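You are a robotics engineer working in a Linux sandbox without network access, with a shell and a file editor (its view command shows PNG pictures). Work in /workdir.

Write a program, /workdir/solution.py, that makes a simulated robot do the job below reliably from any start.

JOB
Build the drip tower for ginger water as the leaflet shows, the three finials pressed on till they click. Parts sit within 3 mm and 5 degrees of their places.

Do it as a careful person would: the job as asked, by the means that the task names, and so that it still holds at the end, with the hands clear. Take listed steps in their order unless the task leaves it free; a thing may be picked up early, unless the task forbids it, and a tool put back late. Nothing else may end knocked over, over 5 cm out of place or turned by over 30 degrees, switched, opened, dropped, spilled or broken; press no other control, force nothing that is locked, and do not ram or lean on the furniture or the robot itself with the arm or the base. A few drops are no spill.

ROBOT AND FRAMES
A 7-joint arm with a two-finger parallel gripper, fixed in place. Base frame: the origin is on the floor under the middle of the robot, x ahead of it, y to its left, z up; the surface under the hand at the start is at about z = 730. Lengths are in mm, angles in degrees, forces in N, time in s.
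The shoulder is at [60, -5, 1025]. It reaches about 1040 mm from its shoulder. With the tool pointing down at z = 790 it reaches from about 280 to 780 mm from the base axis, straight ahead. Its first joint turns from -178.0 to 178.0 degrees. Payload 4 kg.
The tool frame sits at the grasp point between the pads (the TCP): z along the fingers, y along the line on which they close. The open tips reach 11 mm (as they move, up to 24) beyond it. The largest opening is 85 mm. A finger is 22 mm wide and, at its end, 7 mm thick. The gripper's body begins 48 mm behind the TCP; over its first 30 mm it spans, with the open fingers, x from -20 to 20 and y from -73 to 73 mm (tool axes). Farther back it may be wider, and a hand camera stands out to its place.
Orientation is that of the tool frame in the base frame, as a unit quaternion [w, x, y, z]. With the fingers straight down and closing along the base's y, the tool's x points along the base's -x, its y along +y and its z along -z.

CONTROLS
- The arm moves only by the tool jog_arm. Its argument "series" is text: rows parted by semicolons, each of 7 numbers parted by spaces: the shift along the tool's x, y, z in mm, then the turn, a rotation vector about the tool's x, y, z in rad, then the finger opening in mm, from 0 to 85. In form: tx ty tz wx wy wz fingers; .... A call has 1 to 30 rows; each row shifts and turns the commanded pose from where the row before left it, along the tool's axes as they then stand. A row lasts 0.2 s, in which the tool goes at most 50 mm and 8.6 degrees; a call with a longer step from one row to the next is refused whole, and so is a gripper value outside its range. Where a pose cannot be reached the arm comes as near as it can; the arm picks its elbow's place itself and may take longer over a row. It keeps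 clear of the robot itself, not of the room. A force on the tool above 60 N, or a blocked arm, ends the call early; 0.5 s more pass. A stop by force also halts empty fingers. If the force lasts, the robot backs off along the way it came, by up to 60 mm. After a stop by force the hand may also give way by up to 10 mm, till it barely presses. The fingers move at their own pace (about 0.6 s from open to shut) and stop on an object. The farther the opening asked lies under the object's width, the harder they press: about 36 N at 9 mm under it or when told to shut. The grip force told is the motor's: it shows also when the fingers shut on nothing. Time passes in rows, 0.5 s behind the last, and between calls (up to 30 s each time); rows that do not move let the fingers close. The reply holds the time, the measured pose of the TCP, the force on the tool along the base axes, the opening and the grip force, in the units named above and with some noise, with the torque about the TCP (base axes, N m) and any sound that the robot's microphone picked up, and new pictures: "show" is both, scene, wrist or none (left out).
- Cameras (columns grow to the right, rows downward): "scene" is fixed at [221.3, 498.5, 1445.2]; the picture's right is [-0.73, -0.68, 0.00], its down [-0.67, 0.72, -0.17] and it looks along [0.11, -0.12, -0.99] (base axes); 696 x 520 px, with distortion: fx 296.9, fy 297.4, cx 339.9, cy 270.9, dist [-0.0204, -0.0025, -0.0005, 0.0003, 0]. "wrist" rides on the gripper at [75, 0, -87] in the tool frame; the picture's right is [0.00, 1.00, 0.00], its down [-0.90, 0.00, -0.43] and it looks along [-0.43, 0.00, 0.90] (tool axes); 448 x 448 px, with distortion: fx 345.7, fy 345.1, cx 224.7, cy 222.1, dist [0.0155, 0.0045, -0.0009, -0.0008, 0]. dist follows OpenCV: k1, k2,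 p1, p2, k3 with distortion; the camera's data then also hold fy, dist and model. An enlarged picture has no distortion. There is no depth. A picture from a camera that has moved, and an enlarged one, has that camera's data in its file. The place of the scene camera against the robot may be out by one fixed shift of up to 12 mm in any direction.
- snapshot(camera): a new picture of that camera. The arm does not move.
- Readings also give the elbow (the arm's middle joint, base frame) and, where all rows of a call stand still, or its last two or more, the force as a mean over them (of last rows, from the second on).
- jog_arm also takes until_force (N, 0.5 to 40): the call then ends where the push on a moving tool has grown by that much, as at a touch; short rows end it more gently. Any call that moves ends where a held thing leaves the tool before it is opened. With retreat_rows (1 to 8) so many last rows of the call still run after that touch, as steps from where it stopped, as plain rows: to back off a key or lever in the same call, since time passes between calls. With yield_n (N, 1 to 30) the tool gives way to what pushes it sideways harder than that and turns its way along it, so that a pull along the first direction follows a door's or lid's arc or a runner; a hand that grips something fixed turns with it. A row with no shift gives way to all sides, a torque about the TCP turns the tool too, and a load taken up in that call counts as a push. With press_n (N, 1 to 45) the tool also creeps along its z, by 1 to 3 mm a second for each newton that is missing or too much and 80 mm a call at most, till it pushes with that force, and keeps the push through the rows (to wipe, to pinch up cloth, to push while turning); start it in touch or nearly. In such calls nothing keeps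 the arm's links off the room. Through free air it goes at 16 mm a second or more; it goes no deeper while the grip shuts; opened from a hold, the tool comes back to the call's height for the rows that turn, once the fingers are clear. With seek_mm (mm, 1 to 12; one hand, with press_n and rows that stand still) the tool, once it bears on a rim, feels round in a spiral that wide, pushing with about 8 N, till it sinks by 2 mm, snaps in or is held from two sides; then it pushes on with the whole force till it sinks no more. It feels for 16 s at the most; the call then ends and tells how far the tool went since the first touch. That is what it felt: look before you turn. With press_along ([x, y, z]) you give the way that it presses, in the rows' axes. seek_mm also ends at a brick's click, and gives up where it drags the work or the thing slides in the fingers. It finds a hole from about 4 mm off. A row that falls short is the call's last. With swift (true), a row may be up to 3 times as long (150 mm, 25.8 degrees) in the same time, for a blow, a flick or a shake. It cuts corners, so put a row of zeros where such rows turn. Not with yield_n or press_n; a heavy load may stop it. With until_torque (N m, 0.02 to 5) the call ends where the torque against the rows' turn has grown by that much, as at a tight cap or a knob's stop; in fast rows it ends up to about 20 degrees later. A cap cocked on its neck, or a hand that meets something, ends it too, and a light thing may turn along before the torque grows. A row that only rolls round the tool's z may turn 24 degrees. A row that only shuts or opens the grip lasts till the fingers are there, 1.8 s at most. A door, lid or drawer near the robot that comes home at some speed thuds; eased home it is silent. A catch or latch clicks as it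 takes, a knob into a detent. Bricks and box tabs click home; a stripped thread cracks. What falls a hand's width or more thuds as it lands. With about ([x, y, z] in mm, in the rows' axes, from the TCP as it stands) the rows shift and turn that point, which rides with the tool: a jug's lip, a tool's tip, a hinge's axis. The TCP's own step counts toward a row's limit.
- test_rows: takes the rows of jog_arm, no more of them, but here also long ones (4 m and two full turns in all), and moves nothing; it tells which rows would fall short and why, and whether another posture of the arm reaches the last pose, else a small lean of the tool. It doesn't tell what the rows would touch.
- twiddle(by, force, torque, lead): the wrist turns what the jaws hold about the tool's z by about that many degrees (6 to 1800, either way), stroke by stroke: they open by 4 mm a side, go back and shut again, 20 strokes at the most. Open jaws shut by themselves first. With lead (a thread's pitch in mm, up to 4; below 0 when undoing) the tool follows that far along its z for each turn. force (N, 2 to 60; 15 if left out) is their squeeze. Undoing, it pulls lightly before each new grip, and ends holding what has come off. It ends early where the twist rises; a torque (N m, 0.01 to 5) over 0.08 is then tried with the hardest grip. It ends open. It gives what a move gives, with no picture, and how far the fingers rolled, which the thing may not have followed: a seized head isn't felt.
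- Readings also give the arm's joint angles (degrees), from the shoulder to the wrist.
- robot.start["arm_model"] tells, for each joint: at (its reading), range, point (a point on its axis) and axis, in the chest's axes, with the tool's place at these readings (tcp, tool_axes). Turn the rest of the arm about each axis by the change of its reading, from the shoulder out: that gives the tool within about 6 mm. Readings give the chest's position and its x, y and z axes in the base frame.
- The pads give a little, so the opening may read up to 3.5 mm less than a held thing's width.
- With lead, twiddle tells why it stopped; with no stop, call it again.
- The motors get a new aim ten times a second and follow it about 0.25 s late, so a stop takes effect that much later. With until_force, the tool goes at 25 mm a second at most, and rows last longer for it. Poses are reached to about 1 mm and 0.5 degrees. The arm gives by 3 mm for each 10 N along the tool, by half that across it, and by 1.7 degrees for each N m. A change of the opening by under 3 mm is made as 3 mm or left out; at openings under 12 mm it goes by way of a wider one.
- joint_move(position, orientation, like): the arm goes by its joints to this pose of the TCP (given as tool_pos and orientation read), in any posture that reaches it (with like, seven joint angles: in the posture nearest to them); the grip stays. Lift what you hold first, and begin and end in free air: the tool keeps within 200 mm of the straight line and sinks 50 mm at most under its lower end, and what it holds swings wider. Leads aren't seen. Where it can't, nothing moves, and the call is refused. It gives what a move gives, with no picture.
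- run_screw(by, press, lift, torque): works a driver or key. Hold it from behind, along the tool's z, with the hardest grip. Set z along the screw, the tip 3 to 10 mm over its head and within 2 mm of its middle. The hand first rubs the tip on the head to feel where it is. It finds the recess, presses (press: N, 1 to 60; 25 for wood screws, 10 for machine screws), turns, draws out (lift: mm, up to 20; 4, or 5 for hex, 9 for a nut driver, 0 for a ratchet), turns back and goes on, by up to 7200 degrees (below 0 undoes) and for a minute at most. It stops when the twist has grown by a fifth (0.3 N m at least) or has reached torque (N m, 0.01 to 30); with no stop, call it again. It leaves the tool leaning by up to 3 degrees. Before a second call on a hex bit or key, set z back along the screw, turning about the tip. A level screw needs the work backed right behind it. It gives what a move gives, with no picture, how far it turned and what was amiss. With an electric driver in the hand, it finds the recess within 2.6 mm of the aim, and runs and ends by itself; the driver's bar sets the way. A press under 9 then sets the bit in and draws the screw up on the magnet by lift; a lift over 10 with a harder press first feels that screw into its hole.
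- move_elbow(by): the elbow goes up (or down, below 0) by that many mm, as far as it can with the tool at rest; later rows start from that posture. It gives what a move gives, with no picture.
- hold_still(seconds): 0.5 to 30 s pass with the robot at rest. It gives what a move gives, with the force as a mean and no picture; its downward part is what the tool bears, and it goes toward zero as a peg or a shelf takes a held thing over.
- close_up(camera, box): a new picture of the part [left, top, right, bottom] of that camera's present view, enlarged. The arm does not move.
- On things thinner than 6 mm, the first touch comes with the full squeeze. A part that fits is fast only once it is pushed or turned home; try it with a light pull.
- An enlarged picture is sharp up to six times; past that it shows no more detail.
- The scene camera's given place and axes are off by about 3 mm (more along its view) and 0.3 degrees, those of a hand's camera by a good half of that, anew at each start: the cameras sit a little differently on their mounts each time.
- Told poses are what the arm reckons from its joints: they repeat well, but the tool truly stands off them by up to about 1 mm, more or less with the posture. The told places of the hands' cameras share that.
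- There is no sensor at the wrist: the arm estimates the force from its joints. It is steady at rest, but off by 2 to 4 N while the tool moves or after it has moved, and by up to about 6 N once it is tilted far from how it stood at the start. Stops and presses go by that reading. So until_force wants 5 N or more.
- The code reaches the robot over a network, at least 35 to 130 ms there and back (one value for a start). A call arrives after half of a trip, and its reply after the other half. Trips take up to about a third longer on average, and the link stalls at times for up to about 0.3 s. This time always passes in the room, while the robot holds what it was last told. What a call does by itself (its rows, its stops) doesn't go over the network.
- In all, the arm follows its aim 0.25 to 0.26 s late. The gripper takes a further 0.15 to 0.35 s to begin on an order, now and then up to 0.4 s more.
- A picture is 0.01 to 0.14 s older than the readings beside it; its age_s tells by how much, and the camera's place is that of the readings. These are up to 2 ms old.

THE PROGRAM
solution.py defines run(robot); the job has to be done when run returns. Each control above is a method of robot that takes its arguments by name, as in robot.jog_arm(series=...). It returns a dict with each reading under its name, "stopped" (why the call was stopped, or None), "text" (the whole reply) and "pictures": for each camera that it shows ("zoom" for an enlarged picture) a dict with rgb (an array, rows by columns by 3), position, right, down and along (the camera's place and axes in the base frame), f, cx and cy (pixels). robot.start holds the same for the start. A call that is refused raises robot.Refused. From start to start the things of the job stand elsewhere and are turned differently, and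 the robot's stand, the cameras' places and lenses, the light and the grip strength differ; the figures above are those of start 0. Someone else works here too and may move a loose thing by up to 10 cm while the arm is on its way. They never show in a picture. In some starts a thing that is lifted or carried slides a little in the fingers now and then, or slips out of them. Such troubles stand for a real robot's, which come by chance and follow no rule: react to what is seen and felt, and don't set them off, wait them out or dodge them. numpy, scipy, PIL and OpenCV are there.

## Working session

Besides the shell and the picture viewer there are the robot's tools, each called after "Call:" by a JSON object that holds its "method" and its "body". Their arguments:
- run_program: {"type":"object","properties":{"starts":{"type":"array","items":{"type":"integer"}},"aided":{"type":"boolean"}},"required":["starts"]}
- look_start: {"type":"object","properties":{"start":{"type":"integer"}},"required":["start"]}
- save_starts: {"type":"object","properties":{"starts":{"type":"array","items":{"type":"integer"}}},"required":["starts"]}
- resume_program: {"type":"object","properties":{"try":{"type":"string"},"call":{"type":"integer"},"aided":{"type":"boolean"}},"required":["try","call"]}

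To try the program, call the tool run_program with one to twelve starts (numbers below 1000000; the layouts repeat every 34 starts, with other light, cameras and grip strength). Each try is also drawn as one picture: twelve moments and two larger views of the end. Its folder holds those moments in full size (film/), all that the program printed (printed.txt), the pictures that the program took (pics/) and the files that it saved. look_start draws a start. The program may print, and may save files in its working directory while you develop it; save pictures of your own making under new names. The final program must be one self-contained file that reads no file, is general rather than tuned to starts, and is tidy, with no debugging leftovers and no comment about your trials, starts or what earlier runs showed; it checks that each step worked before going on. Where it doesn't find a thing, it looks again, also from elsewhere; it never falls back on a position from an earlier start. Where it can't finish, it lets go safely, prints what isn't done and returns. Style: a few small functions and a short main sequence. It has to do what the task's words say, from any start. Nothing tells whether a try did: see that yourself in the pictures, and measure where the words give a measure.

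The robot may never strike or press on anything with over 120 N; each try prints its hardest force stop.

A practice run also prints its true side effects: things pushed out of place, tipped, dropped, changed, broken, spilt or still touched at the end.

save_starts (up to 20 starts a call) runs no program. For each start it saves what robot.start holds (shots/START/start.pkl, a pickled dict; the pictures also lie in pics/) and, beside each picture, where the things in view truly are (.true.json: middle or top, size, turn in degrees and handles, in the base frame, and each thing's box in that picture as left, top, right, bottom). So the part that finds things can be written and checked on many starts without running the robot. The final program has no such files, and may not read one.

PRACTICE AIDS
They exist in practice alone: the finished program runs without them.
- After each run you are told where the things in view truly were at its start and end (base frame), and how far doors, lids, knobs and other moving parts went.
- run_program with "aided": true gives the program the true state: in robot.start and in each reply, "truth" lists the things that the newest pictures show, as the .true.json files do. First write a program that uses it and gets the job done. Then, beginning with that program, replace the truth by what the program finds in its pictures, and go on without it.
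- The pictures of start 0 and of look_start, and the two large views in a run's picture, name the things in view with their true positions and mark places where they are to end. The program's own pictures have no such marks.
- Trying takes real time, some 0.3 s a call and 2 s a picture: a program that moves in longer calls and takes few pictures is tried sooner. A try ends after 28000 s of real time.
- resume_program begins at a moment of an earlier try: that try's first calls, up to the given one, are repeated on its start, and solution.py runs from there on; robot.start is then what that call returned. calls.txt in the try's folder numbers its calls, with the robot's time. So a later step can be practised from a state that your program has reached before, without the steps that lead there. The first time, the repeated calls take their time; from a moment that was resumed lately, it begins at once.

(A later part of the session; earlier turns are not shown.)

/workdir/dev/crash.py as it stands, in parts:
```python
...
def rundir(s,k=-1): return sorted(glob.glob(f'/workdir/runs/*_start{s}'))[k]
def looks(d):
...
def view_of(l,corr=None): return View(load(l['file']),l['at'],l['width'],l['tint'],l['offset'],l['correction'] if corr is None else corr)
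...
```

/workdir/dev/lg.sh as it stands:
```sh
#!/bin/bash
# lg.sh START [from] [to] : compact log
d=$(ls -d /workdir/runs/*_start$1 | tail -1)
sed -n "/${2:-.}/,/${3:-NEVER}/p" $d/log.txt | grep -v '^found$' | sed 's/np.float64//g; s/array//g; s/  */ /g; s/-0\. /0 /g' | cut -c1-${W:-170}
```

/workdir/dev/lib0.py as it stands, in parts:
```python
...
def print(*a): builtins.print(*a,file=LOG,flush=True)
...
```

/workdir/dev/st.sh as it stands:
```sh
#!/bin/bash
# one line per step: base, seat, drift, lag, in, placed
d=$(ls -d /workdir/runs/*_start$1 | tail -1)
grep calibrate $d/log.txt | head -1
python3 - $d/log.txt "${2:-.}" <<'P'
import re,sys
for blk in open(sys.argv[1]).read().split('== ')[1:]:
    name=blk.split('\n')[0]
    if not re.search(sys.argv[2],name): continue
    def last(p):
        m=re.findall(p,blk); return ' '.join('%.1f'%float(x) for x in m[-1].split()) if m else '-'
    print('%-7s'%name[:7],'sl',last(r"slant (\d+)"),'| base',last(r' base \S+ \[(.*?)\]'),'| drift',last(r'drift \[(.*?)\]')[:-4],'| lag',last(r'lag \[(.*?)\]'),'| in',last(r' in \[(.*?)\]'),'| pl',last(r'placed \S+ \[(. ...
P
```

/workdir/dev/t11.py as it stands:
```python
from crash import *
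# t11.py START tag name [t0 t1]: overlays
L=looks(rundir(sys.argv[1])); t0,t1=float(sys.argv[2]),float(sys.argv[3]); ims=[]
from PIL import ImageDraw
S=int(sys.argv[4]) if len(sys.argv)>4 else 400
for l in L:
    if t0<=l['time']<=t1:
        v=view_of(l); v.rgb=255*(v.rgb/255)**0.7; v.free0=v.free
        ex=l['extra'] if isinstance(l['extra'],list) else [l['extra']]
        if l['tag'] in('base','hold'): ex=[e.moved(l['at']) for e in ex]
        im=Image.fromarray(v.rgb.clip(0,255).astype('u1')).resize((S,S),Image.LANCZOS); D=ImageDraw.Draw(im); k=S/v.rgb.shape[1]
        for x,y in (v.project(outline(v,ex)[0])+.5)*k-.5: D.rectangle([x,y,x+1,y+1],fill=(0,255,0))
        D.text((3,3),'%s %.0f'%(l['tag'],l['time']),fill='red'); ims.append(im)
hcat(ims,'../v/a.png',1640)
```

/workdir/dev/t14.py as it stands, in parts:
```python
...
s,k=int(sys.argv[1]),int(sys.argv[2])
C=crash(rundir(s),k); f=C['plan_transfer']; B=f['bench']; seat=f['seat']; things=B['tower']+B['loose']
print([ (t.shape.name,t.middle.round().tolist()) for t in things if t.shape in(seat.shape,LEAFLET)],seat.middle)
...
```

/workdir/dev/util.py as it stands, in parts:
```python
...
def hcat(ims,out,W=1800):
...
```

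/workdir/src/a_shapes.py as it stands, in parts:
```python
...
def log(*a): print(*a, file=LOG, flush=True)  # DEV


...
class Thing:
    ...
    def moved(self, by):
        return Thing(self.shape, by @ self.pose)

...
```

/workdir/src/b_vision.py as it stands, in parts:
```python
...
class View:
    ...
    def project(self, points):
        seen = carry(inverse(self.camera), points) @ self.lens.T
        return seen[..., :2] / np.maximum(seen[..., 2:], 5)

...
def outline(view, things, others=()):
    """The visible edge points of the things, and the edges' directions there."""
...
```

```bash
cd /workdir/dev && ./lg.sh 17 '== finial' '== valve' | grep -v '^found\|identify' | head -50; ./lg.sh 9 '== finial' '== valve' | head -50
```

```text
== finial 831.7
plan cost 5.7 ('slant 32 w 22', ([ 4.9, 0. , 31.2]), ([599. , -29.2, 741. ]))
 sight 0.92 [ 0. -0.8 0. ] t0.0
 sight 0.72 [0.3 0.5 0. ] t0.0
 sight 0.65 [0 0. 0.] t0.0
 width 20.7 22 [ 0.7 0.4 -1. ]
 base 0.94 [ 2. 0. -3.5] [0 1.4 0 ]
 hold 0.78 0.94 [-0.5 0.5 0.5] [0 -1.5 0 ] foot [-0.7 0.5 0.4] w 20.7
 SLID
 hold 0.78 0.89 [ 0.9 -0.4 -0.9] [0. 0.5 0. ] foot [ 0.9 -0.4 -0.8] w 20.7
 SLID
 seat 0.99 [-1. -0.5 0 ] drift [ 0. -0.6 0 ] ['dark post', 'deck']
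 lag [-0.1 -0.1 -0.5]
 in [0.9 0.3 2. ] [-1.3, 0.3, 1.0]
 lag [-0.2 -0.3 0. ]
TROUBLE nothing was felt where the seat should be 882.9 [ 815.9 55.5 1012.7]
 move False [ 95.2 401.1 1078.8] None [0.2, 1.0, -1.7] 85.1 895.1
plan cost 5.8 ('slant 32 w 22', ([ 4.9, 0. , 31.2]), ([ 581.6, -120.7, 741. ]))
 sight 0.93 [-0.7 0.3 0. ] t0.0
 sight 0.79 [0. 0.1 0. ] t0.0
 sight 0.65 [-0.1 0 0. ] t0.0
 width 20.7 22 [ 0.1 -0.9 -0.5]
 base 0.94 [ 2.6 0.1 -3.8] [0 -0.8 0 ]
 hold 0.90 0.99 [-0.3 0.4 0.7] [0 -0.5 0 ] foot [-0.4 0.4 0.6] w 20.7
 SLID
 hold 0.87 0.85 [ 0.7 -0.1 -0.6] [0 1.9 0 ] foot [ 1. -0.1 -0.4] w 20.7
 seat 0.92 [-0.6 0.2 0 ] drift [-0.5 -0.4 0 ] ['dark post', 'deck']
 in [ 0.9 -0.5 21.2] [-0.6, 0.8, 5.0]
 move False [ 831.1 57.7 1053.7] None [-0.5, 1.7, -1.2] 20.7 1089.5
 hold 0.88 0.87 [ 1. -0.1 -1. ] [0. 2.1 0. ] foot [ 1.4 -0.1 -0.8] w 20.7
 in [ 1.3 0.7 21.8] [-1.8, 0.8, 5.2]
 move False [ 833.8 58.2 1054. ] None [-0.3, 2.4, -1.8] 20.7 1093.2
 hold 0.87 0.88 [ 1.1 0. -1.2] [0 0.3 0 ] foot [ 1.2 0. -1.2] w 20.7
 in [ 0.2 0.1 21.5] [-2.3, 0.4, 5.3]
 move False [ 829.1 57.8 1054.1] None [-1.1, 2.4, -1.3] 20.7 1097.2
 hold 0.80 0.72 [0.5 0. 0. ] [ 0. -0.3 0. ] foot [0.5 0. 0. ] w 20.7
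 in [ 0.4 -0.1 22. ] [-1.9, 2.0, -0.5]
 hold 0.84 0.90 [ 1. -0.1 -1.2] [0 0.1 0 ] foot [ 1. -0.1 -1.2] w 20.7
 in [ 0.5 0.7 21.5] [-0.7, 1.8, -0.5]
 hold 0.87 0.73 [ 0.4 -0.2 -0.3] [ 0. -0.4 0. ] foot [ 0.3 -0.2 -0.3] w 20.7
 in [ 0.4 -0.6 21.6] [-1.6, 1.1, 5.7]
 move False [ 829.6 58.7 1053.5] None [-0.2, 0.1, -3.0] 20.7 1110.2
 hold 0.83 0.87 [ 1.1 -0.2 -0.6] [0. 1.4 0. ] foot [ 1.3 -0.2 -0.5] w 20.7
 in [ 0.7 0.2 21.7] [-0.9, 1.3, 6.1]
 move False [ 832.9 56.4 1053.7] None [-0.5, 0.2, -1.8] 20.7 1114.0
 hold 0.83 0.88 [ 1.3 0. -1.5] [0 0.3 0 ] foot [ 1.3 0. -1.4] w 20.7
 in [ 0.8 0.4 22.5] [-1.2, 1.3, 5.7]
 move False [ 835.5 58.5 1054.7] None [-0.2, 0.2, -1.6] 20.7 1117.8
 hold 0.83 0.88 [ 1. -0.1 -1.3] [0 0 -0.] foot [ 1. -0.1 -1.3] w 20.7
 in [ 0.5 0.3 22.2] [-0.2, 0.6, 6.5]
== finial 703.6
plan cost 0.4 ('slant 0 w 22', ([0 , 0. , 30.8]), ([611.3, 72.2, 741. ]))
 sight 0.62 [-1.6 -0.6 0. ] t0.0
 sight 0.56 [-0.2 0.1 0. ] t0.0
 sight 0.52 [ 0.4 0 0. ] t0.0
 width 20.9 22 [ 0.9 -0.1 1.1]
 base 0.86 [ 2.4 -0.2 -3.5] [ 0. 1. -0.]
 hold 0.89 0.95 [ 0.7 -0.1 -0.6] [ 0. -1.9 0 ] foot [ 0.3 -0.1 -0.7] w 20.9
 SLID
 hold 0.87 0.91 [ 0.5 0.1 -1. ] [0 -1.6 0. ] foot [ 0.2 0.1 -1.1] w 20.9
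 seat 0.64 [-0.6 -1.4 0. ] drift [-0.2 0.1 0. ] ['dark post', 'deck']
 lag [ 0.6 -0.1 0.3]
 in [0.9 0.4 2.3] [1.2, 0.9, 3.6]
 lag [ 0.2 -0.2 -1. ]
 HEARD snap 753.9
 in [ 0.1 -0.2 0.3] [2.0, -1.0, 4.6]
 pressed [-0.1 0 0.3] 0.0 [2.0, -1.0, 4.6] True
 placed 0.70 [-0.5 -0.3 2.1] t1.4
== finial 756.1
plan cost 0.4 ('slant 0 w 22', ([0 , 0. , 30.8]), ([713.9, 131. , 741. ]))
 sight 0.62 [-1.5 -0.6 0. ] t0.0
 sight 0.52 [-0.1 0.2 0. ] t0.0
 sight 0.57 [ 0.8 -0.3 0. ] t0.0
 width 20.4 22 [0. 0.3 0.6]
 base 0.82 [ 1.7 -0.1 -3.2] [ 0. 0.7 0 ]
 hold 0.80 0.89 [ 0.3 0.2 -0.8] [0 -1.7 0. ] foot [0 0.2 -0.8] w 20.4
 SLID
 hold 0.79 0.95 [ 0.9 -0.2 -0.9] [ 0. -1. 0.] foot [ 0.7 -0.3 -0.9] w 20.4
 SLID
 seat 0.59 [-0.2 -0.2 0 ] drift [-0.3 0 0 ] ['dark post', 'deck']
 lag [-0.2 0 -0.8]
 in [1.1 0.5 3.5] [-0.3, -2.2, 4.7]
 lag [ 0.5 -0.2 -0.9]
 HEARD snap 802.1
 in [ 0.4 0 0.1] [2.4, -1.4, 2.5]
 pressed [-0.1 0.2 0.1] 0.0 [2.4, -1.4, 2.5] True
 placed 0.58 [-0.2 -0.3 0.8] t0.3
== finial 804.3
plan cost 1.0 ('slant 8 w 22', ([-0.6, 0. , 30.9]), ([634.7, 337.9, 741. ]))
 sight 0.55 [-0.5 -2.1 0. ] t0.0
 sight 0.58 [0.3 0.1 0. ] t0.0
 sight 0.57 [ 0.1 -0.2 0. ] t0.0
 width 20.9 22 [ 0.1 -0.1 0.7]
 base 0.85 [ 1.3 -0.2 -2.8] [ 0. 0.8 0 ]
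 hold 0.86 0.88 [ 0.4 0. -0.5] [0 -1.1 0. ] foot [ 0.2 0. -0.5] w 20.9
 hold 0.83 0.98 [ 2.5 0.1 -4. ] [0 -9.9 0. ] foot [ 0.6 0.1 -3.9] w 20.9
 SLID
 seat 0.56 [0 0.3 0. ] drift [-0.4 0.3 0. ] ['dark post', 'deck']
 lag [-0.3 0.4 -0.2]
 HEARD snap 840.9
```

```bash
cd /workdir && python3 - <<'P'
import glob,re
for d in sorted(glob.glob('runs/02[2-5]_start*')):
    try: L=open(d+'/log.txt').read().split('\n')
    except: continue
    name=''; sl=''
    for i,l in enumerate(L):
        if l.startswith('=='): name=l[3:]
        if l.startswith('plan'): sl=(re.findall(r'slant \d+',l) or [''])[0]
        if l.strip()=='SLID' and 'finial' not in name: print(d[5:],name,sl,re.sub(' +',' ',L[i-1]))
        if 'slipped' in l: print(d[5:],name,l[:80])
P
```

```text
023_start0 dark post 924.2 slant 0  hold 0.60 0.70 [ 0.6 -0.1 -1. ] [-0. -1.5 -0. ] foot [-1.2 -0. -1. ] w 17.7
023_start0 dark post 979.0 slant 0  hold 0.67 0.73 [0.6 0.1 2. ] [0.1 2.8 0. ] foot [4. 0. 1.9] w 18.0
023_start0 valve 1462.6 TROUBLE the valve slipped out of the fingers 1481.5 [121.6 630.4 808.1]
023_start0 valve 1462.6 TROUBLE the valve slipped out of the fingers 1565.6 [119.8 630.5 888.7]
023_start0 valve 1462.6 TROUBLE the valve slipped out of the fingers 1912.4 [ 72.6 644.  855.2]
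023_start0 valve 1462.6 slant 43  hold 0.57 0.66 [ 0.3 -0.2 0.3] [-0.1 -0.8 0. ] foot [ 0. -0.2 0.5] w 40.8
023_start0 tank 2058.5 slant 8  hold 0.21 0.39 [-1.9 0.1 15.3] [-0.1 0.4 -0. ] foot [-1.6 0.2 15.3] w 57.1
023_start0 lid 2099.8 TROUBLE the lid slipped out of the fingers 2122.8 [723.8 231.6 977.8]
023_start16 pale post 235.2 slant 0  hold 0.61 0.72 [-0.2 -0.2 -1.1] [ 0.1 -0.2 -0. ] foot [-0.5 -0.3 -1.1] w 17.5
023_start16 dark post 549.0 slant 0  hold 0.46 0.59 [ 1.5 -0.1 -0.4] [-0.2 1. -0. ] foot [ 2.8 0.2 -0.4] w 17.5
023_start16 dark post 588.4 slant 0  hold 0.68 0.82 [ 0.4 -0.1 2.4] [0.1 2.8 0. ] foot [ 4. -0.2 2.3] w 17.5
023_start17 pale post 257.9 slant 0  hold 0.69 0.79 [-1.1 0.4 1.1] [-0.1 0.1 -0. ] foot [-1. 0.5 1.1] w 17.9
024_start18 pale post 148.1 slant 0  hold 0.72 0.80 [-0.3 -0.2 1.2] [ 0. 0. -0.] foot [-0.3 -0.2 1.2] w 17.7
024_start18 pale post 208.8 slant 8  hold 0.73 0.82 [-0.9 0.4 0. ] [ 0.2 -0.1 0. ] foot [-1. 0.1 -0. ] w 18.0
024_start18 filter disc 390.4 slant 16  hold 0.77 0.83 [ 0.9 0.2 -0.1] [-0. -0.1 -0. ] foot [ 0.9 0.2 -0.1] w 12.9
024_start19 pale post 326.4 slant 0  hold 0.53 0.75 [ 0.5 -0.4 0.9] [0.1 0.1 0. ] foot [ 0.6 -0.4 0.9] w 17.5
024_start19 dark post 625.7 slant 0  hold 0.70 0.85 [1.1 0.1 1.2] [0. 2.1 0. ] foot [3.7 0.1 1.2] w 17.5
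024_start19 dark post 625.7 slant 0  hold 0.65 0.81 [0. 0.1 1.6] [ 0.1 -0.1 -0. ] foot [-0.1 -0. 1.6] w 17.5
024_start19 dark post 671.3 slant 0  hold 0.77 0.87 [0.4 0.1 1.2] [0. 1.1 0. ] foot [1.8 0.1 1.2] w 17.5
024_start19 dark post 671.3 slant 0  hold 0.56 0.65 [ 0.7 0.2 -1.4] [-0.2 0. 0. ] foot [ 0.7 0.5 -1.4] w 17.5
024_start19 dark post 715.2 slant 0  hold 0.45 0.62 [-0.2 0.2 0.3] [-0.1 -0.9 -0. ] foot [-1.3 0.3 0.3] w 17.5
024_start19 dark post 715.2 slant 0  hold 0.50 0.64 [-1.7 -0.3 -2.1] [ 0.3 -3.5 0. ] foot [-6.1 -0.6 -2.4] w 17.5
024_start20 pale post 246.8 slant 0  hold 0.64 0.71 [-0.5 -0.1 1. ] [-0.2 -0.2 0. ] foot [-0.7 0.1 1. ] w 18.0
024_start20 pale post 294.9 slant 0  hold 0.74 0.80 [-0.3 -0. -0.5] [ 0.2 -0.3 -0. ] foot [-0.5 -0.3 -0.5] w 18.0
024_start20 dark post 640.8 slant 16  hold 0.60 0.70 [ 1.1 0.3 -1. ] [-0. 0.6 -0. ] foot [ 1.8 0.3 -0.8] w 17.6
024_start20 dark post 685.8 slant 0  hold 0.68 0.82 [1.1 0.3 1.3] [-0. 2.5 -0. ] foot [4.3 0.3 1.2] w 18.0
024_start20 dark post 733.4 slant 0  hold 0.60 0.67 [ 0.1 0.3 -0.3] [ 0.1 -0.9 0. ] foot [-1.1 0.2 -0.3] w 17.6
024_start20 tank 1172.5 slant 8  hold 0.34 0.40 [ 0.5 0.2 -2.7] [-0.3 -0. -0. ] foot [ 0.5 0.4 -2.7] w 58.0
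025_start1 carafe 1.4 slant 16  hold 0.62 0.70 [ 1.1 -0.1 0.5] [ 0. -0.6 0. ] foot [ 0.8 -0.1 0.4] w 55.3
025_start1 dark post 565.9 slant 0  hold 0.72 0.82 [ 1.1 -0. 0.7] [0. 1.3 0. ] foot [ 2.6 -0.1 0.7] w 17.5
025_start1 dark post 602.5 slant 0  hold 0.69 0.81 [1.2 0.1 0.6] [-0.1 2. -0. ] foot [3.7 0.2 0.6] w 17.5
025_start1 dark post 641.4 slant 0  hold 0.67 0.79 [1.1 0. 1.2] [-0. 2.1 -0. ] foot [3.7 0.1 1.2] w 17.5
025_start1 dark post 641.4 slant 0  hold 0.57 0.64 [-1.6 0.6 -1. ] [-0.2 -2.8 -0. ] foot [-5.1 0.8 -0.9] w 17.5
025_start1 dark post 641.4 slant 0  hold 0.54 0.63 [-0.5 0.1 -0.8] [-0.2 -1.8 -0. ] foot [-2.8 0.3 -0.8] w 17.5
025_start1 dark post 641.4 slant 0  hold 0.52 0.61 [-0.7 -0.1 -0.3] [-0.1 -1.4 -0. ] foot [-2.4 0. -0.4] w 17.5
025_start17 pale post 169.8 slant 16  hold 0.66 0.75 [-0.2 0.5 -0.9] [-0.2 -0.1 -0.1] foot [-0.3 0.7 -0.9] w 17.9
025_start17 pale post 261.9 slant 0  hold 0.65 0.72 [-0.2 0. 1.1] [-0.1 0. 0. ] foot [-0.2 0.1 1.1] w 17.9
025_start17 dark post 686.9 slant 8  hold 0.70 0.77 [0.7 0.5 1.2] [-0.1 1.6 -0. ] foot [2.8 0.7 1.4] w 17.9
025_start18 pale post 185.0 slant 8  hold 0.67 0.75 [-0.8 -0.4 -0.1] [ 0.2 -0.1 0. ] foot [-0.8 -0.7 -0.1] w 18.0
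025_start18 pale post 185.0 slant 8  hold 0.62 0.74 [ 0.4 -0.2 0.2] [ 0.4 -0.1 0.1] foot [ 0.3 -0.6 0.2] w 18.0
025_start18 filter disc 358.6 slant 16  hold 0.78 0.86 [ 0.6 0.7 -0.4] [-0. 0.2 -0. ] foot [ 0.7 0.7 -0.4] w 12.9
025_start18 dark post 660.2 slant 0  hold 0.74 0.83 [0.5 0.2 0.7] [0.1 1.5 0. ] foot [2.3 0.1 0.7] w 17.7
025_start18 dark post 697.5 slant 16  hold 0.61 0.71 [0.5 0.1 0.6] [0.1 0.8 0. ] foot [ 1.5 -0.1 0.9] w 18.0
025_start18 dark post 738.4 slant 8  hold 0.68 0.81 [ 0.7 -0.4 0.5] [0. 1.4 0. ] foot [ 2.4 -0.4 0.7] w 18.0
025_start26 pale post 174.9 slant 0  hold 0.71 0.78 [-0.2 0.4 0. ] [-0.3 0.1 0. ] foot [-0.1 0.7 0. ] w 17.7
025_start26 filter disc 387.0 slant 16  hold 0.77 0.84 [ 0.8 -0.2 -0.1] [0. 0.2 0. ] foot [ 0.9 -0.2 -0.1] w 12.7
025_start26 dark post 539.2 slant 0  hold 0.69 0.83 [1.1 0.3 1.1] [-0.1 2.1 -0. ] foot [3.7 0.4 1.1] w 17.7
025_start26 dark post 579.4 slant 0  hold 0.71 0.84 [1.2 0.1 1.2] [0. 1.9 0. ] foot [3.6 0.1 1.2] w 17.7
025_start8 pale post 174.3 TROUBLE the pale post slipped out of the fingers 197.6 [ 394.8  435.4 1043. ]
025_start8 pale post 174.3 slant 0  hold 0.62 0.77 [-0.6 -0.1 1.4] [ 0.1 -0.2 -0. ] foot [-0.8 -0.2 1.4] w 17.7
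025_start9 pale post 225.2 slant 0  hold 0.60 0.76 [ 0.2 -0. -0.2] [ 0.5 -0. -0. ] foot [ 0.2 -0.5 -0.2] w 17.5
025_start9 dark post 532.0 slant 0  hold 0.67 0.83 [1.2 0.2 1.4] [0. 2.2 0. ] foot [4. 0.2 1.3] w 17.5
025_start9 dark post 618.9 slant 0  hold 0.64 0.80 [0.9 0.1 1.6] [0.1 2.1 0. ] foot [ 3.6 -0. 1.5] w 18.0
```

```bash
cd /workdir/dev && ./lg.sh 9 '== dark post' '== deck' | grep -v 'sight\|lag\|width' | head -40;  ./lg.sh 1 '== dark post' '== deck' | grep -v 'sight\|lag\|width' | head -50
```

```text
== dark post 532.0
plan cost 0.0 ('slant 0 w 18', ([ 0 , 0. , 116.9]), ([232.9, 451.9, 814. ]))
 base 0.63 [-1.3 -0.5 -0.9] [-0.4 -2. 0 ]
 hold 0.67 0.83 [1.2 0.2 1.4] [0. 2.2 0. ] foot [4. 0.2 1.3] w 17.5
 SLID
 hold 0.60 0.63 [ 0.3 -0.2 -0.8] [-0.1 -0.1 0. ] foot [ 0.2 -0.1 -0.8] w 17.5
 seat 0.70 [-0.7 -1.1 0 ] drift [-0.4 0.1 0 ] ['pale post', 'deck', 'funnel', 'ginger basket', 'cumin basket', 'lemon peel basket']
 in [ 0.8 0.3 10.7] [1.2, -1.3, 13.4]
 move False [579.2 298.8 996. ] None [1.2, -0.2, 0.5] 17.5 566.6
 hold 0.63 0.66 [0 0 -0.6] [-0.1 -0.1 0. ] foot [-0.1 0.1 -0.6] w 17.5
 in [ 0.4 -0.3 -1.2] [3.6, 0.0, 2.7]
 placed 0.67 [-0.3 -0.6 0.2] t0.1
== dark post 579.2
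plan cost 0.0 ('slant 0 w 18', ([ 0 , 0. , 116.9]), ([268.1, 416.5, 814. ]))
 base 0.62 [-0.2 -0.1 0.1] [-0.3 0.1 0. ]
 hold 0.84 0.86 [0 -0.3 0.7] [ 0. 0.1 0 ] foot [ 0.1 -0.3 0.7] w 17.5
 hold 0.77 0.78 [ 0. -0.1 -0.3] [ 0.1 -0.1 0. ] foot [-0.2 -0.3 -0.3] w 17.5
 seat 0.58 [1.1 0.9 0. ] drift [0.7 0.9 0. ] ['pale post', 'deck', 'funnel', 'ginger basket', 'cumin basket', 'lemon peel basket']
 in [ 0.4 -0.2 0.3] [1.4, 1.2, 3.5]
 placed 0.76 [-0.4 -0.6 -1.4] t0.2
== dark post 618.9
plan cost 0.0 ('slant 0 w 18', ([ 0 , 0. , 116.9]), ([303.4, 380.7, 814. ]))
 base 0.63 [-0.7 0. -1.7] [-0.4 -2.1 0 ]
 hold 0.64 0.80 [0.9 0.1 1.6] [0.1 2.1 0. ] foot [ 3.6 0 1.5] w 18.0
 SLID
 hold 0.77 0.80 [-0.3 0 0.2] [ 0.2 -0.1 0. ] foot [-0.3 -0.2 0.2] w 18.0
 seat 0.49 [-0.3 0.5 0. ] drift [0.4 1.5 0. ] ['pale post', 'deck', 'funnel', 'ginger basket', 'cumin basket', 'lemon peel basket']
 in [ 0.8 -0.1 -1. ] [1.7, -0.9, 3.6]
 placed 0.72 [-1.4 -1.3 -1.3] t0.3
== deck 659.7
== dark post 565.9
plan cost 0.0 ('slant 0 w 18', ([ 0 , 0. , 116.9]), ([482.1, 423.4, 814. ]))
 base 0.63 [ 0.2 -0.4 -1.1] [ 0.1 -0.9 0. ]
 hold 0.72 0.82 [ 1.1 0 0.7] [0. 1.3 0. ] foot [ 2.6 -0.1 0.7] w 17.5
 SLID
 hold 0.69 0.72 [ 0.5 -0.2 -0.1] [-0.1 0. 0. ] foot [ 0.5 -0.1 -0.1] w 17.5
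 seat 0.53 [ 0.2 -0.2 0. ] drift [2. 0.3 0. ] ['pale post', 'deck', 'funnel', 'ginger basket', 'cumin basket', 'lemon peel basket']
 in [-0.4 0 -0.3] [-0.3, -1.5, 1.8]
 placed 0.70 [-1. 0. 0.9] t0.3
== dark post 602.5
plan cost 0.0 ('slant 0 w 18', ([ 0 , 0. , 116.9]), ([479.3, 472.8, 814. ]))
 base 0.64 [-0.5 0.2 -1.4] [ 0.3 -1.7 0. ]
 hold 0.66 0.68 [ 0.9 -0.3 -0.5] [-0.1 -0.2 0 ] foot [ 0.6 -0.2 -0.5] w 17.5
 hold 0.69 0.81 [1.2 0.1 0.6] [-0.1 2. 0 ] foot [3.7 0.2 0.6] w 17.5
 SLID
 seat 0.54 [-0.9 0.4 0. ] drift [1.1 0.6 0. ] ['pale post', 'deck', 'funnel', 'ginger basket', 'cumin basket', 'lemon peel basket']
 in [ 0.2 0.2 -0.3] [1.1, -2.0, 2.0]
 placed 0.81 [-1.9 -0.6 -0.2] t0.4
== dark post 641.4
plan cost 0.0 ('slant 0 w 18', ([ 0 , 0. , 116.9]), ([476.8, 522.6, 814. ]))
 base 0.63 [-0.4 -0.3 -1.7] [0 -1.8 0 ]
 hold 0.67 0.79 [1.1 0. 1.2] [0 2.1 0 ] foot [3.7 0.1 1.2] w 17.5
 SLID
 hold 0.57 0.64 [-1.6 0.6 -1. ] [-0.2 -2.8 0 ] foot [-5.1 0.8 -0.9] w 17.5
 SLID
 seat 0.52 [-0.8 -0.1 0 ] drift [ 0.3 0.5 0 ] ['pale post', 'deck', 'funnel', 'ginger basket', 'cumin basket', 'lemon peel basket']
 in [ 1.1 0.8 11.7] [-0.1, -2.0, 14.8]
 move False [510.3 227.6 995. ] None [-0.1, -1.9, 0.6] 17.5 675.9
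 hold 0.54 0.63 [-0.5 0.1 -0.8] [-0.2 -1.8 0 ] foot [-2.8 0.3 -0.8] w 17.5
 SLID
 in [ 1.9 0.5 12.5] [0.7, -2.1, 15.2]
 move False [510.1 226.9 994.3] None [0.9, -1.9, 0.7] 17.5 683.9
 hold 0.52 0.61 [-0.7 -0.1 -0.3] [-0.1 -1.4 0 ] foot [-2.4 0. -0.4] w 17.5
 SLID
 in [0.5 0. 0.7] [-0.3, -2.1, 0.8]
 placed 0.52 [-0.6 0.1 0.2] t0.3
== deck 696.5
```

```bash
cd /workdir/dev && for s in 9 1 18 26 17; do ./st.sh $s 'carafe|deck|funnel|basket|valve|tank|lid'; done
```

```text
calibrate [-0.8  3.1 -0.5  0.1 -0.1 -0.2 -1.3 -2.   0.2] cost 12.4 5
carafe  sl 0.0 | base 0.9 -0.2 -0.7 | drift 0.0 -0.7 | lag -0.0 0.1 -0.2 | in 0.3 0.2 -0.4 | pl 1.2 0.7 0.7 
deck 30 sl 0.0 | base -0.3 -0.2 0.1 | drift  | lag 0.5 0.3 -0.2 | in 0.9 0.0 1.2 | pl 0.6 0.1 0.2 
funnel  sl 15.0 | base 0.2 0.2 -0.2 | drift 0.7 0.0  | lag 0.6 -0.1 -0.1 | in 1.4 0.0 1.8 | pl -0.4 -0.1 1.0 
ginger  sl 0.0 | base 0.8 -0.1 -1.3 | drift -0.8 -0.0  | lag 0.4 0.1 -0.8 | in 0.0 -0.2 -0.1 | pl 1.0 0.4 0.3 
cumin b sl 0.0 | base 0.7 -0.0 -1.2 | drift 0.0 0.2 | lag 0.5 -0.2 -0.4 | in 0.6 0.4 0.1 | pl 0.3 1.0 0.6 
lemon p sl 8.0 | base 0.7 -0.4 -1.0 | drift 0.3 1.2 | lag 0.1 -0.1 -0.5 | in 0.7 0.5 -0.4 | pl 0.5 0.2 0.7 
deck 65 sl 0.0 | base -0.3 -0.3 0.1 | drift  | lag -0.1 0.5 -0.2 | in 0.3 0.4 2.0 | pl -0.1 -1.3 0.2 
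valve 8 sl 0.0 | base 0.7 -0.3 -1.5 | drift 0.2 0.7  | lag 0.7 -0.2 0.1 | in 0.6 0.4 0.2 | pl 0.5 0.5 1.3 
tank 88 sl 0.0 | base -1.0 -0.1 0.1 | drift 0.1 1.0 | lag 0.3 -0.6 -0.0 | in 0.0 -0.1 -1.0 | pl -1.2 -0.5 -0.5 
lid 923 sl 8.0 | base 0.1 -0.1 -0.9 | drift -1.1 0.4 | lag 0.7 -0.2 -0.9 | in 0.3 0.0 -0.2 | pl 0.3 0.5 0.4 
calibrate [ 0.7  1.7  2.2  0.1 -0.1 -0.2 -1.7  0.7 -0. ] cost 7.2 5
carafe  sl 16.0 | base 0.0 0.3 -0.2 | drift 0.7 -0.3 | lag 0.0 -0.1 0.1 | in 0.2 0.6 -0.1 | pl 0.2 1.2 0.9 SLID
deck 32 sl 1.0 | base -0.3 -0.8 0.1 | drift  | lag -0.2 -0.2 0.2 | in 0.8 0.3 0.8 | pl 0.5 0.5 0.7 
funnel  sl 16.0 | base 0.6 0.2 -0.8 | drift -0.2 0.2 | lag 0.0 -0.0 -0.3 | in 0.3 -0.0 -0.3 | pl 0.7 0.1 0.9 
ginger  sl 0.0 | base 1.1 0.3 -1.2 | drift 0.5 0.1  | lag -0.1 -0.3 -0.2 | in 0.3 -0.0 -0.1 | pl 0.9 0.9 0.8 
cumin b sl 0.0 | base 0.9 0.6 -1.4 | drift 1.1 0.8 | lag -0.5 0.6 0.3 | in -0.0 -0.0 -0.2 | pl 1.0 -0.7 1.0 
lemon p sl 0.0 | base 0.4 0.3 -1.4 | drift 1.8 0.4  | lag -0.3 -0.3 0.0 | in 0.4 -0.3 -0.2 | pl 0.4 0.2 1.2 
deck 69 sl - | base - | drift  | lag - | in - | pl - 
calibrate [-1.9 -0.2 -0.6 -0.1 -0.1 -0.1  1.8 -0.6  0.1] cost 5.6 5
carafe  sl 0.0 | base 0.1 -0.2 -0.2 | drift 0.3 -0.5 | lag 0.2 -0.1 -0.3 | in 1.0 -0.3 0.0 | pl 0.3 0.3 -0.4 
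deck 27 sl 0.0 | base -0.6 -0.8 -0.9 | drift  | lag -0.3 -0.3 0.2 | in 0.2 0.3 1.1 | pl 0.3 0.6 0.2 
funnel  sl 0.0 | base 0.4 -0.3 -0.5 | drift 0.3 0.3  | lag 0.3 -0.3 -0.4 | in 0.7 0.5 0.4 | pl -0.2 0.5 0.6 
ginger  sl 8.0 | base 0.7 -0.3 -0.7 | drift 0.2 0.7  | lag 0.1 -0.1 -0.5 | in 0.8 0.1 -0.2 | pl 0.6 -0.2 0.4 
cumin b sl 32.0 | base 0.3 0.3 -0.7 | drift 1.3 0.5 | lag -0.0 -0.5 -0.7 | in -0.0 -0.2 -0.2 | pl -1.1 0.3 -0.2 
lemon p sl 8.0 | base 0.6 0.1 -0.9 | drift 0.5 0.4  | lag -0.3 -0.1 -0.9 | in 0.3 0.2 -0.5 | pl 0.0 0.1 0.8 
deck 77 sl 0.0 | base 1.5 0.8 -0.2 | drift  | lag 0.1 -0.3 0.0 | in -0.4 0.3 0.2 | pl -0.6 0.4 0.1 
valve 1 sl 16.0 | base 0.6 -0.0 -1.0 | drift 0.8 0.8 | lag 0.1 -0.2 -0.4 | in -0.4 0.0 0.0 | pl -0.9 -0.3 1.2 
tank 12 sl 16.0 | base -0.4 0.0 0.1 | drift -0.3 0.6  | lag -0.4 -0.1 0.3 | in 0.3 0.4 -1.0 | pl 0.8 -0.0 -0.5 
lid 129 sl 24.0 | base 0.2 -0.1 -0.3 | drift 0.3 0.8 | lag 0.1 -0.3 0.3 | in -0.4 -0.2 -0.5 | pl -0.7 -0.3 0.3 
calibrate [ 0.5  1.4 -1.5  0.1 -0.1 -0.1  0.7  0.3  0.1] cost 7.2 5
carafe  sl 0.0 | base 0.8 0.7 -1.0 | drift 0.0 0.2 | lag -0.3 0.2 0.1 | in 0.1 0.7 -0.1 | pl 1.2 0.4 0.0 
deck 29 sl 0.0 | base -0.0 0.1 0.1 | drift  | lag 0.3 0.2 -0.0 | in 0.8 0.9 0.6 | pl 0.5 0.3 0.7 
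funnel  sl 0.0 | base 1.1 0.4 -1.3 | drift 0.4 0.3  | lag 0.1 0.3 -0.5 | in 0.1 -0.5 -0.1 | pl 0.0 -0.4 0.9 
ginger  sl 0.0 | base 1.1 0.2 -1.4 | drift 0.5 -0.3  | lag -0.2 -0.4 -0.4 | in 0.6 0.0 -0.4 | pl 0.8 0.9 0.2 
cumin b sl 0.0 | base 1.0 0.7 -1.5 | drift 1.4 0.7 | lag -0.5 0.2 -0.4 | in -0.0 0.5 -0.3 | pl 0.4 -0.0 0.6 
lemon p sl 0.0 | base 1.0 0.7 -1.5 | drift 1.7 0.7 | lag -0.2 -0.1 0.0 | in -0.2 0.2 -0.1 | pl 0.0 0.2 1.2 
deck 66 sl 8.0 | base 0.1 -0.5 -0.2 | drift  | lag 0.3 -0.1 0.1 | in 0.6 -0.0 1.1 | pl -0.2 0.5 0.4 
valve 8 sl - | base - | drift  | lag - | in - | pl - 
calibrate [ 1.7 -1.2 -1.5 -0.   0.1  0.   0.   2.9 -0.1] cost 4.2 5
carafe  sl 8.0 | base 0.2 0.3 -0.3 | drift 0.5 -0.9 | lag -0.2 0.3 -0.3 | in 1.0 1.0 0.3 | pl 0.7 0.2 -0.8 
deck 30 sl 14.0 | base 0.3 0.7 0.2 | drift  | lag 0.4 0.0 0.0 | in 0.6 -0.6 0.2 | pl 0.6 -0.3 -0.1 
funnel  sl 16.0 | base 0.4 0.3 -0.6 | drift 0.5 -0.4  | lag 0.3 -0.1 0.9 | in -0.1 -0.2 0.2 | pl -0.8 0.0 1.1 
ginger  sl 16.0 | base 0.6 0.1 -0.6 | drift -0.0 -0.7  | lag -0.1 -0.4 0.7 | in -0.2 -0.3 -0.1 | pl -0.0 0.7 1.1 
cumin b sl 16.0 | base 0.7 0.2 -0.9 | drift -0.2 -0.2 | lag 0.1 -0.1 0.2 | in -0.3 0.2 0.0 | pl -0.0 0.2 0.5 
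lemon p sl 16.0 | base 0.8 0.5 -0.9 | drift -0.4 -0.0  | lag 0.6 -0.3 0.1 | in 0.9 0.0 -0.2 | pl 1.3 0.2 0.8 
deck 73 sl 24.0 | base -0.0 1.1 -0.0 | drift  | lag 0.4 -0.6 -0.2 | in 0.3 -0.8 0.9 | pl -0.3 -0.0 -0.0 
```

```bash
cd /workdir/dev && ./lg.sh 26 '== cumin' '== lemon' | head -20; python3 - <<'P'
from crash import *
L=looks(rundir(26))
print([(l['tag'],round(l['time'])) for l in L if 440<l['time']<540])
P
```

```text
== cumin basket 465.1
plan cost 0.4 ('slant 0 w 54', ([0 , 0. , 34.1]), ([448.5, 15. , 743. ]))
 sight 0.85 [ 0.5 -1.6 0. ] t0.0
 sight 0.64 [-0.4 -0.1 0. ] t0.0
 sight 0.55 [-0.1 0 0. ] t0.0
 width 53.6 54 [ 0.2 -0.1 1. ]
 base 0.82 [ 1. 0.7 -1.5] [0 0.1 0 ]
 hold 0.81 0.81 [0.5 0.2 0.4] [0 -0.2 0. ] foot [0.4 0.2 0.4] w 53.6
 hold 0.81 0.81 [ 0. -0.3 0.3] [ 0.1 -0.2 0 ] foot [0 -0.3 0.3] w 53.6
 seat 0.58 [0.9 1. 0. ] drift [1.4 0.7 0. ] ['funnel', 'ginger basket']
 lag [-0.5 0.2 -0.4]
 in [0 0.5 -0.3] [0.5, -0.8, 2.6]
 placed 0.80 [ 0.4 0 0.6] t0.4
== lemon peel basket 501.3
[('sight', 442), ('base', 444), ('hold', 447), ('hold', 452), ('seat', 454), ('placed', 465), ('sight', 472), ('sight', 476), ('sight', 478), ('base', 480), ('hold', 483), ('hold', 488), ('seat', 490), ('placed', 501), ('sight', 508), ('sight', 513), ('sight', 514), ('base', 517), ('hold', 520), ('hold', 526), ('seat', 528), ('placed', 539)]
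```

```bash
cd /workdir/dev && python3 t11.py 26 478 490 800 && echo ok
```

```text
ok
```

View /workdir/v/a.png

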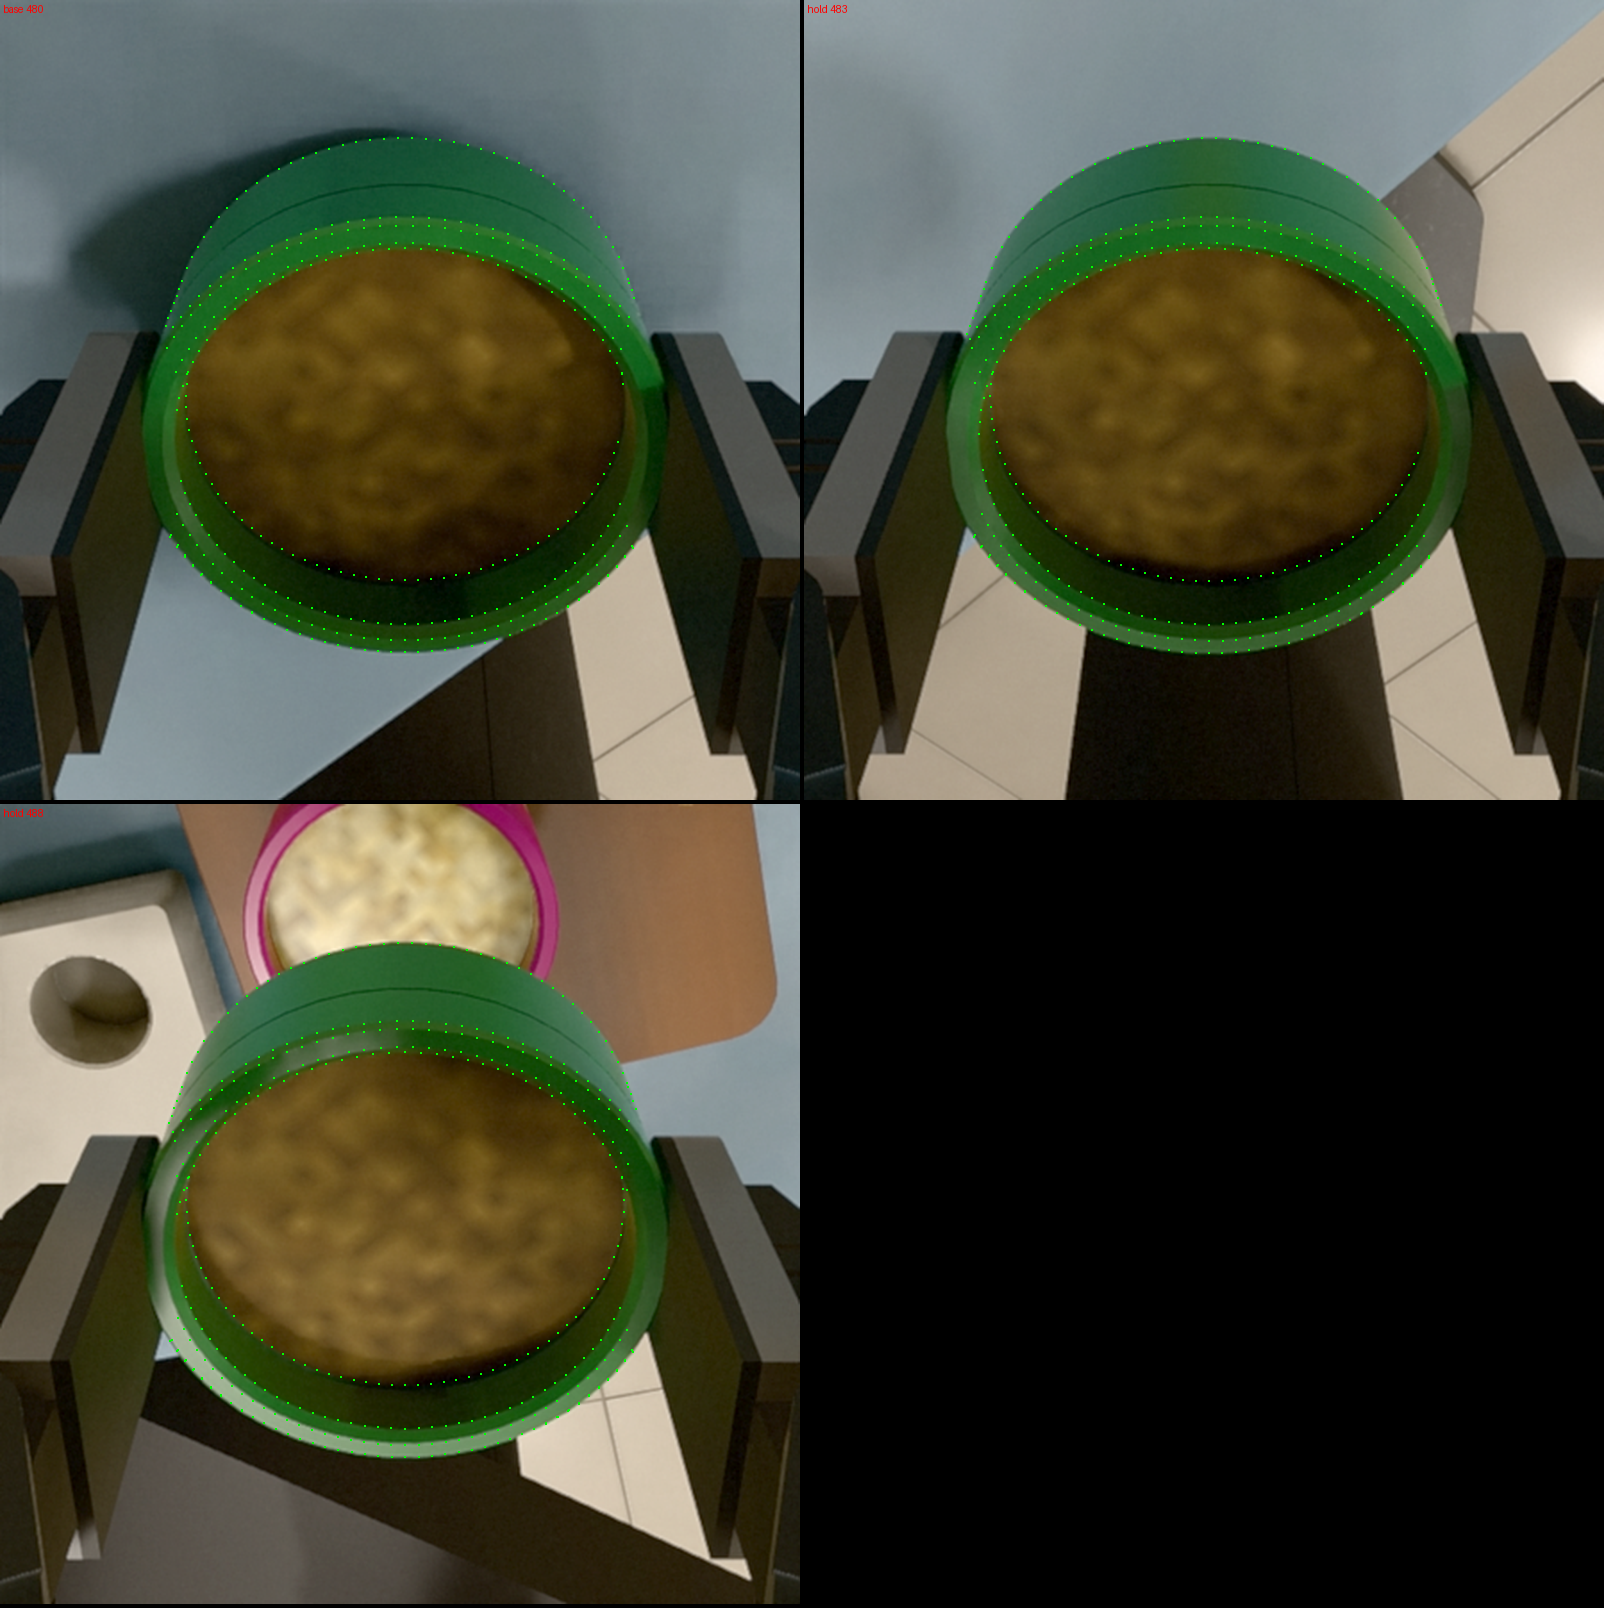

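```bash
cd /workdir/dev && cat > t20.py <<'P'
from crash import *
from PIL import ImageDraw
ims=[]
for s,t0,t1 in ((9,705,722),(18,880,900),(17,833,850)):
  for l in looks(rundir(s)):
    if t0<=l['time']<=t1 and l['tag']=='base':
        v=view_of(l); v.rgb=255*(v.rgb/255)**0.7
        th=l['held'].moved(l['at'])
        S=800
        im=Image.fromarray(v.rgb.clip(0,255).astype('u1')).resize((S,S),Image.LANCZOS); D=ImageDraw.Draw(im); k=S/v.rgb.shape[1]
        for x,y in (v.project(outline(v,[th])[0])+.5)*k-.5: D.rectangle([x,y,x+1,y+1],fill=(0,255,0))
        ims.append(im.crop((130,130,670,670)))
hcat(ims,'../v/a.png',1640)
P
python3 t20.py
```

```text
(no output)
```

View /workdir/v/a.png

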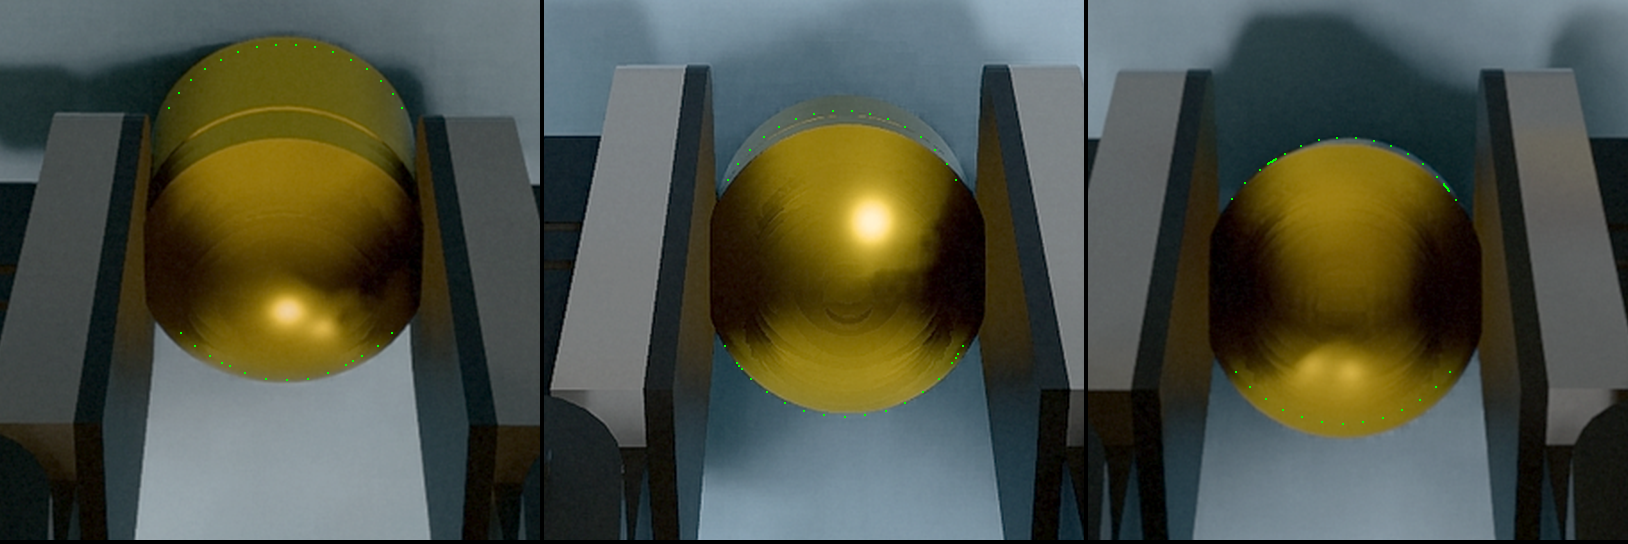

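```bash
cd /workdir/dev && sed -i "s/f=C\['plan_transfer'\]/f=C['fetch']/" t14.py && for s in 8 26; do ls $(python3 -c "from crash import *;print(rundir($s))") | grep crash | tr '\n' ' '; ./lg.sh $s | grep TROUBLE | head -4; done; python3 t14.py 8 2 | head -40; python3 t14.py 26 0 | head -30
```

```text
crash0.pkl crash1.pkl crash2.pkl crash3.pkl crash4.pkl crash5.pkl crash6.pkl crash7.pkl crash8.pkl TROUBLE the pale post slipped out of the fingers 197.6 [ 394.8 435.4 1043. ]
TROUBLE no grip on the pale post leaves the hand room 536.1 [ 55.7 659.4 821.8]
TROUBLE no grip on the pale post leaves the hand room 672.3 [478.4 620.4 972.2]
TROUBLE no grip on the pale post leaves the hand room 805.5 [300.1 472.8 971.7]
crash0.pkl crash1.pkl crash2.pkl crash3.pkl crash4.pkl crash5.pkl crash6.pkl crash7.pkl TROUBLE no grip on the valve leaves the hand room 891.4 [ 387. 244.8 1099.8]
TROUBLE no grip on the valve leaves the hand room 1001.3 [151.4 195.2 999.9]
TROUBLE no grip on the valve leaves the hand room 1092.5 [153.4 195. 999.4]
TROUBLE no grip on the valve leaves the hand room 1211.5 [150.8 192.8 999.5]
[('pale post', [491.0, 350.0, 800.0]), ('pale post', [493.0, 246.0, 800.0]), ('leaflet', [740.0, 584.0, 863.0]), ('pale post', [422.0, 401.0, 739.0])] [581.7 300.2 799.5]
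lean 16 z 71 pick (-50.6, 'table') place (6.0, 'pale post')
lean 16 z 83 pick (-50.7, 'table') place (6.0, 'pale post')
lean 24 z 73 pick (-10.7, 'base') place (6.0, 'pale post')
lean 16 z 56 pick (-24.4, 'table') place (5.3, 'pale post')
lean 24 z 85 pick (-11.3, 'table') place (6.0, 'pale post')
lean 24 z 58 pick (-10.7, 'base') place (6.0, 'pale post')
lean 32 z 74 pick (-9.6, 'w:base') place (6.0, 'pale post')
lean 32 z 86 pick (-10.1, 'base') place (6.0, 'pale post')
lean 32 z 59 pick (-9.5, 'w:base') place (6.0, 'pale post')
lean 40 z 75 pick (-8.9, 'w:base') place (6.0, 'pale post')
lean 40 z 87 pick (-10.8, 'base') place (6.0, 'pale post')
lean 40 z 60 pick (-6.3, 'base') place (6.0, 'w:carafe')
lean 48 z 76 pick (-7.2, 'pale post') place (6.0, 'pale post')
lean 48 z 88 pick (-6.7, 'base') place (6.0, 'pale post')
lean 48 z 61 pick (-5.2, 'pale post') place (6.0, 'pale post')
lean 56 z 77 pick (-7.2, 'pale post') place (6.0, 'pale post')
lean 56 z 89 pick (-6.2, 'pale post') place (6.0, 'pale post')
lean 56 z 62 pick (-4.0, 'pale post') place (6.0, 'pale post')
lean 64 z 78 pick (-2.2, 'pale post') place (6.0, 'pale post')
lean 64 z 90 pick (-5.7, 'table') place (6.0, 'pale post')
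lean 64 z 63 pick (-5.2, 'pale post') place (6.0, 'pale post')
[('leaflet', [706.0, 410.0, 863.0]), ('valve', [184.0, 256.0, 749.0])] [446. 262. 979.]
lean 40 z 37 pick (-35.3, 'table') place (1.9, 'w:deck')
lean 40 z 42 pick (-33.7, 'table') place (6.0, 'valve')
lean 48 z 38 pick (-10.4, 'table') place (1.9, 'w:deck')
lean 48 z 43 pick (-8.8, 'table') place (6.0, 'valve')
lean 56 z 39 pick (-4.0, 'valve') place (2.0, 'w:deck')
lean 56 z 44 pick (-2.0, 'valve') place (6.0, 'valve')
lean 64 z 40 pick (-0.5, 'valve') place (0.8, 'finial')
lean 64 z 45 pick (-2.5, 'valve') place (4.2, 'w:finial')
```

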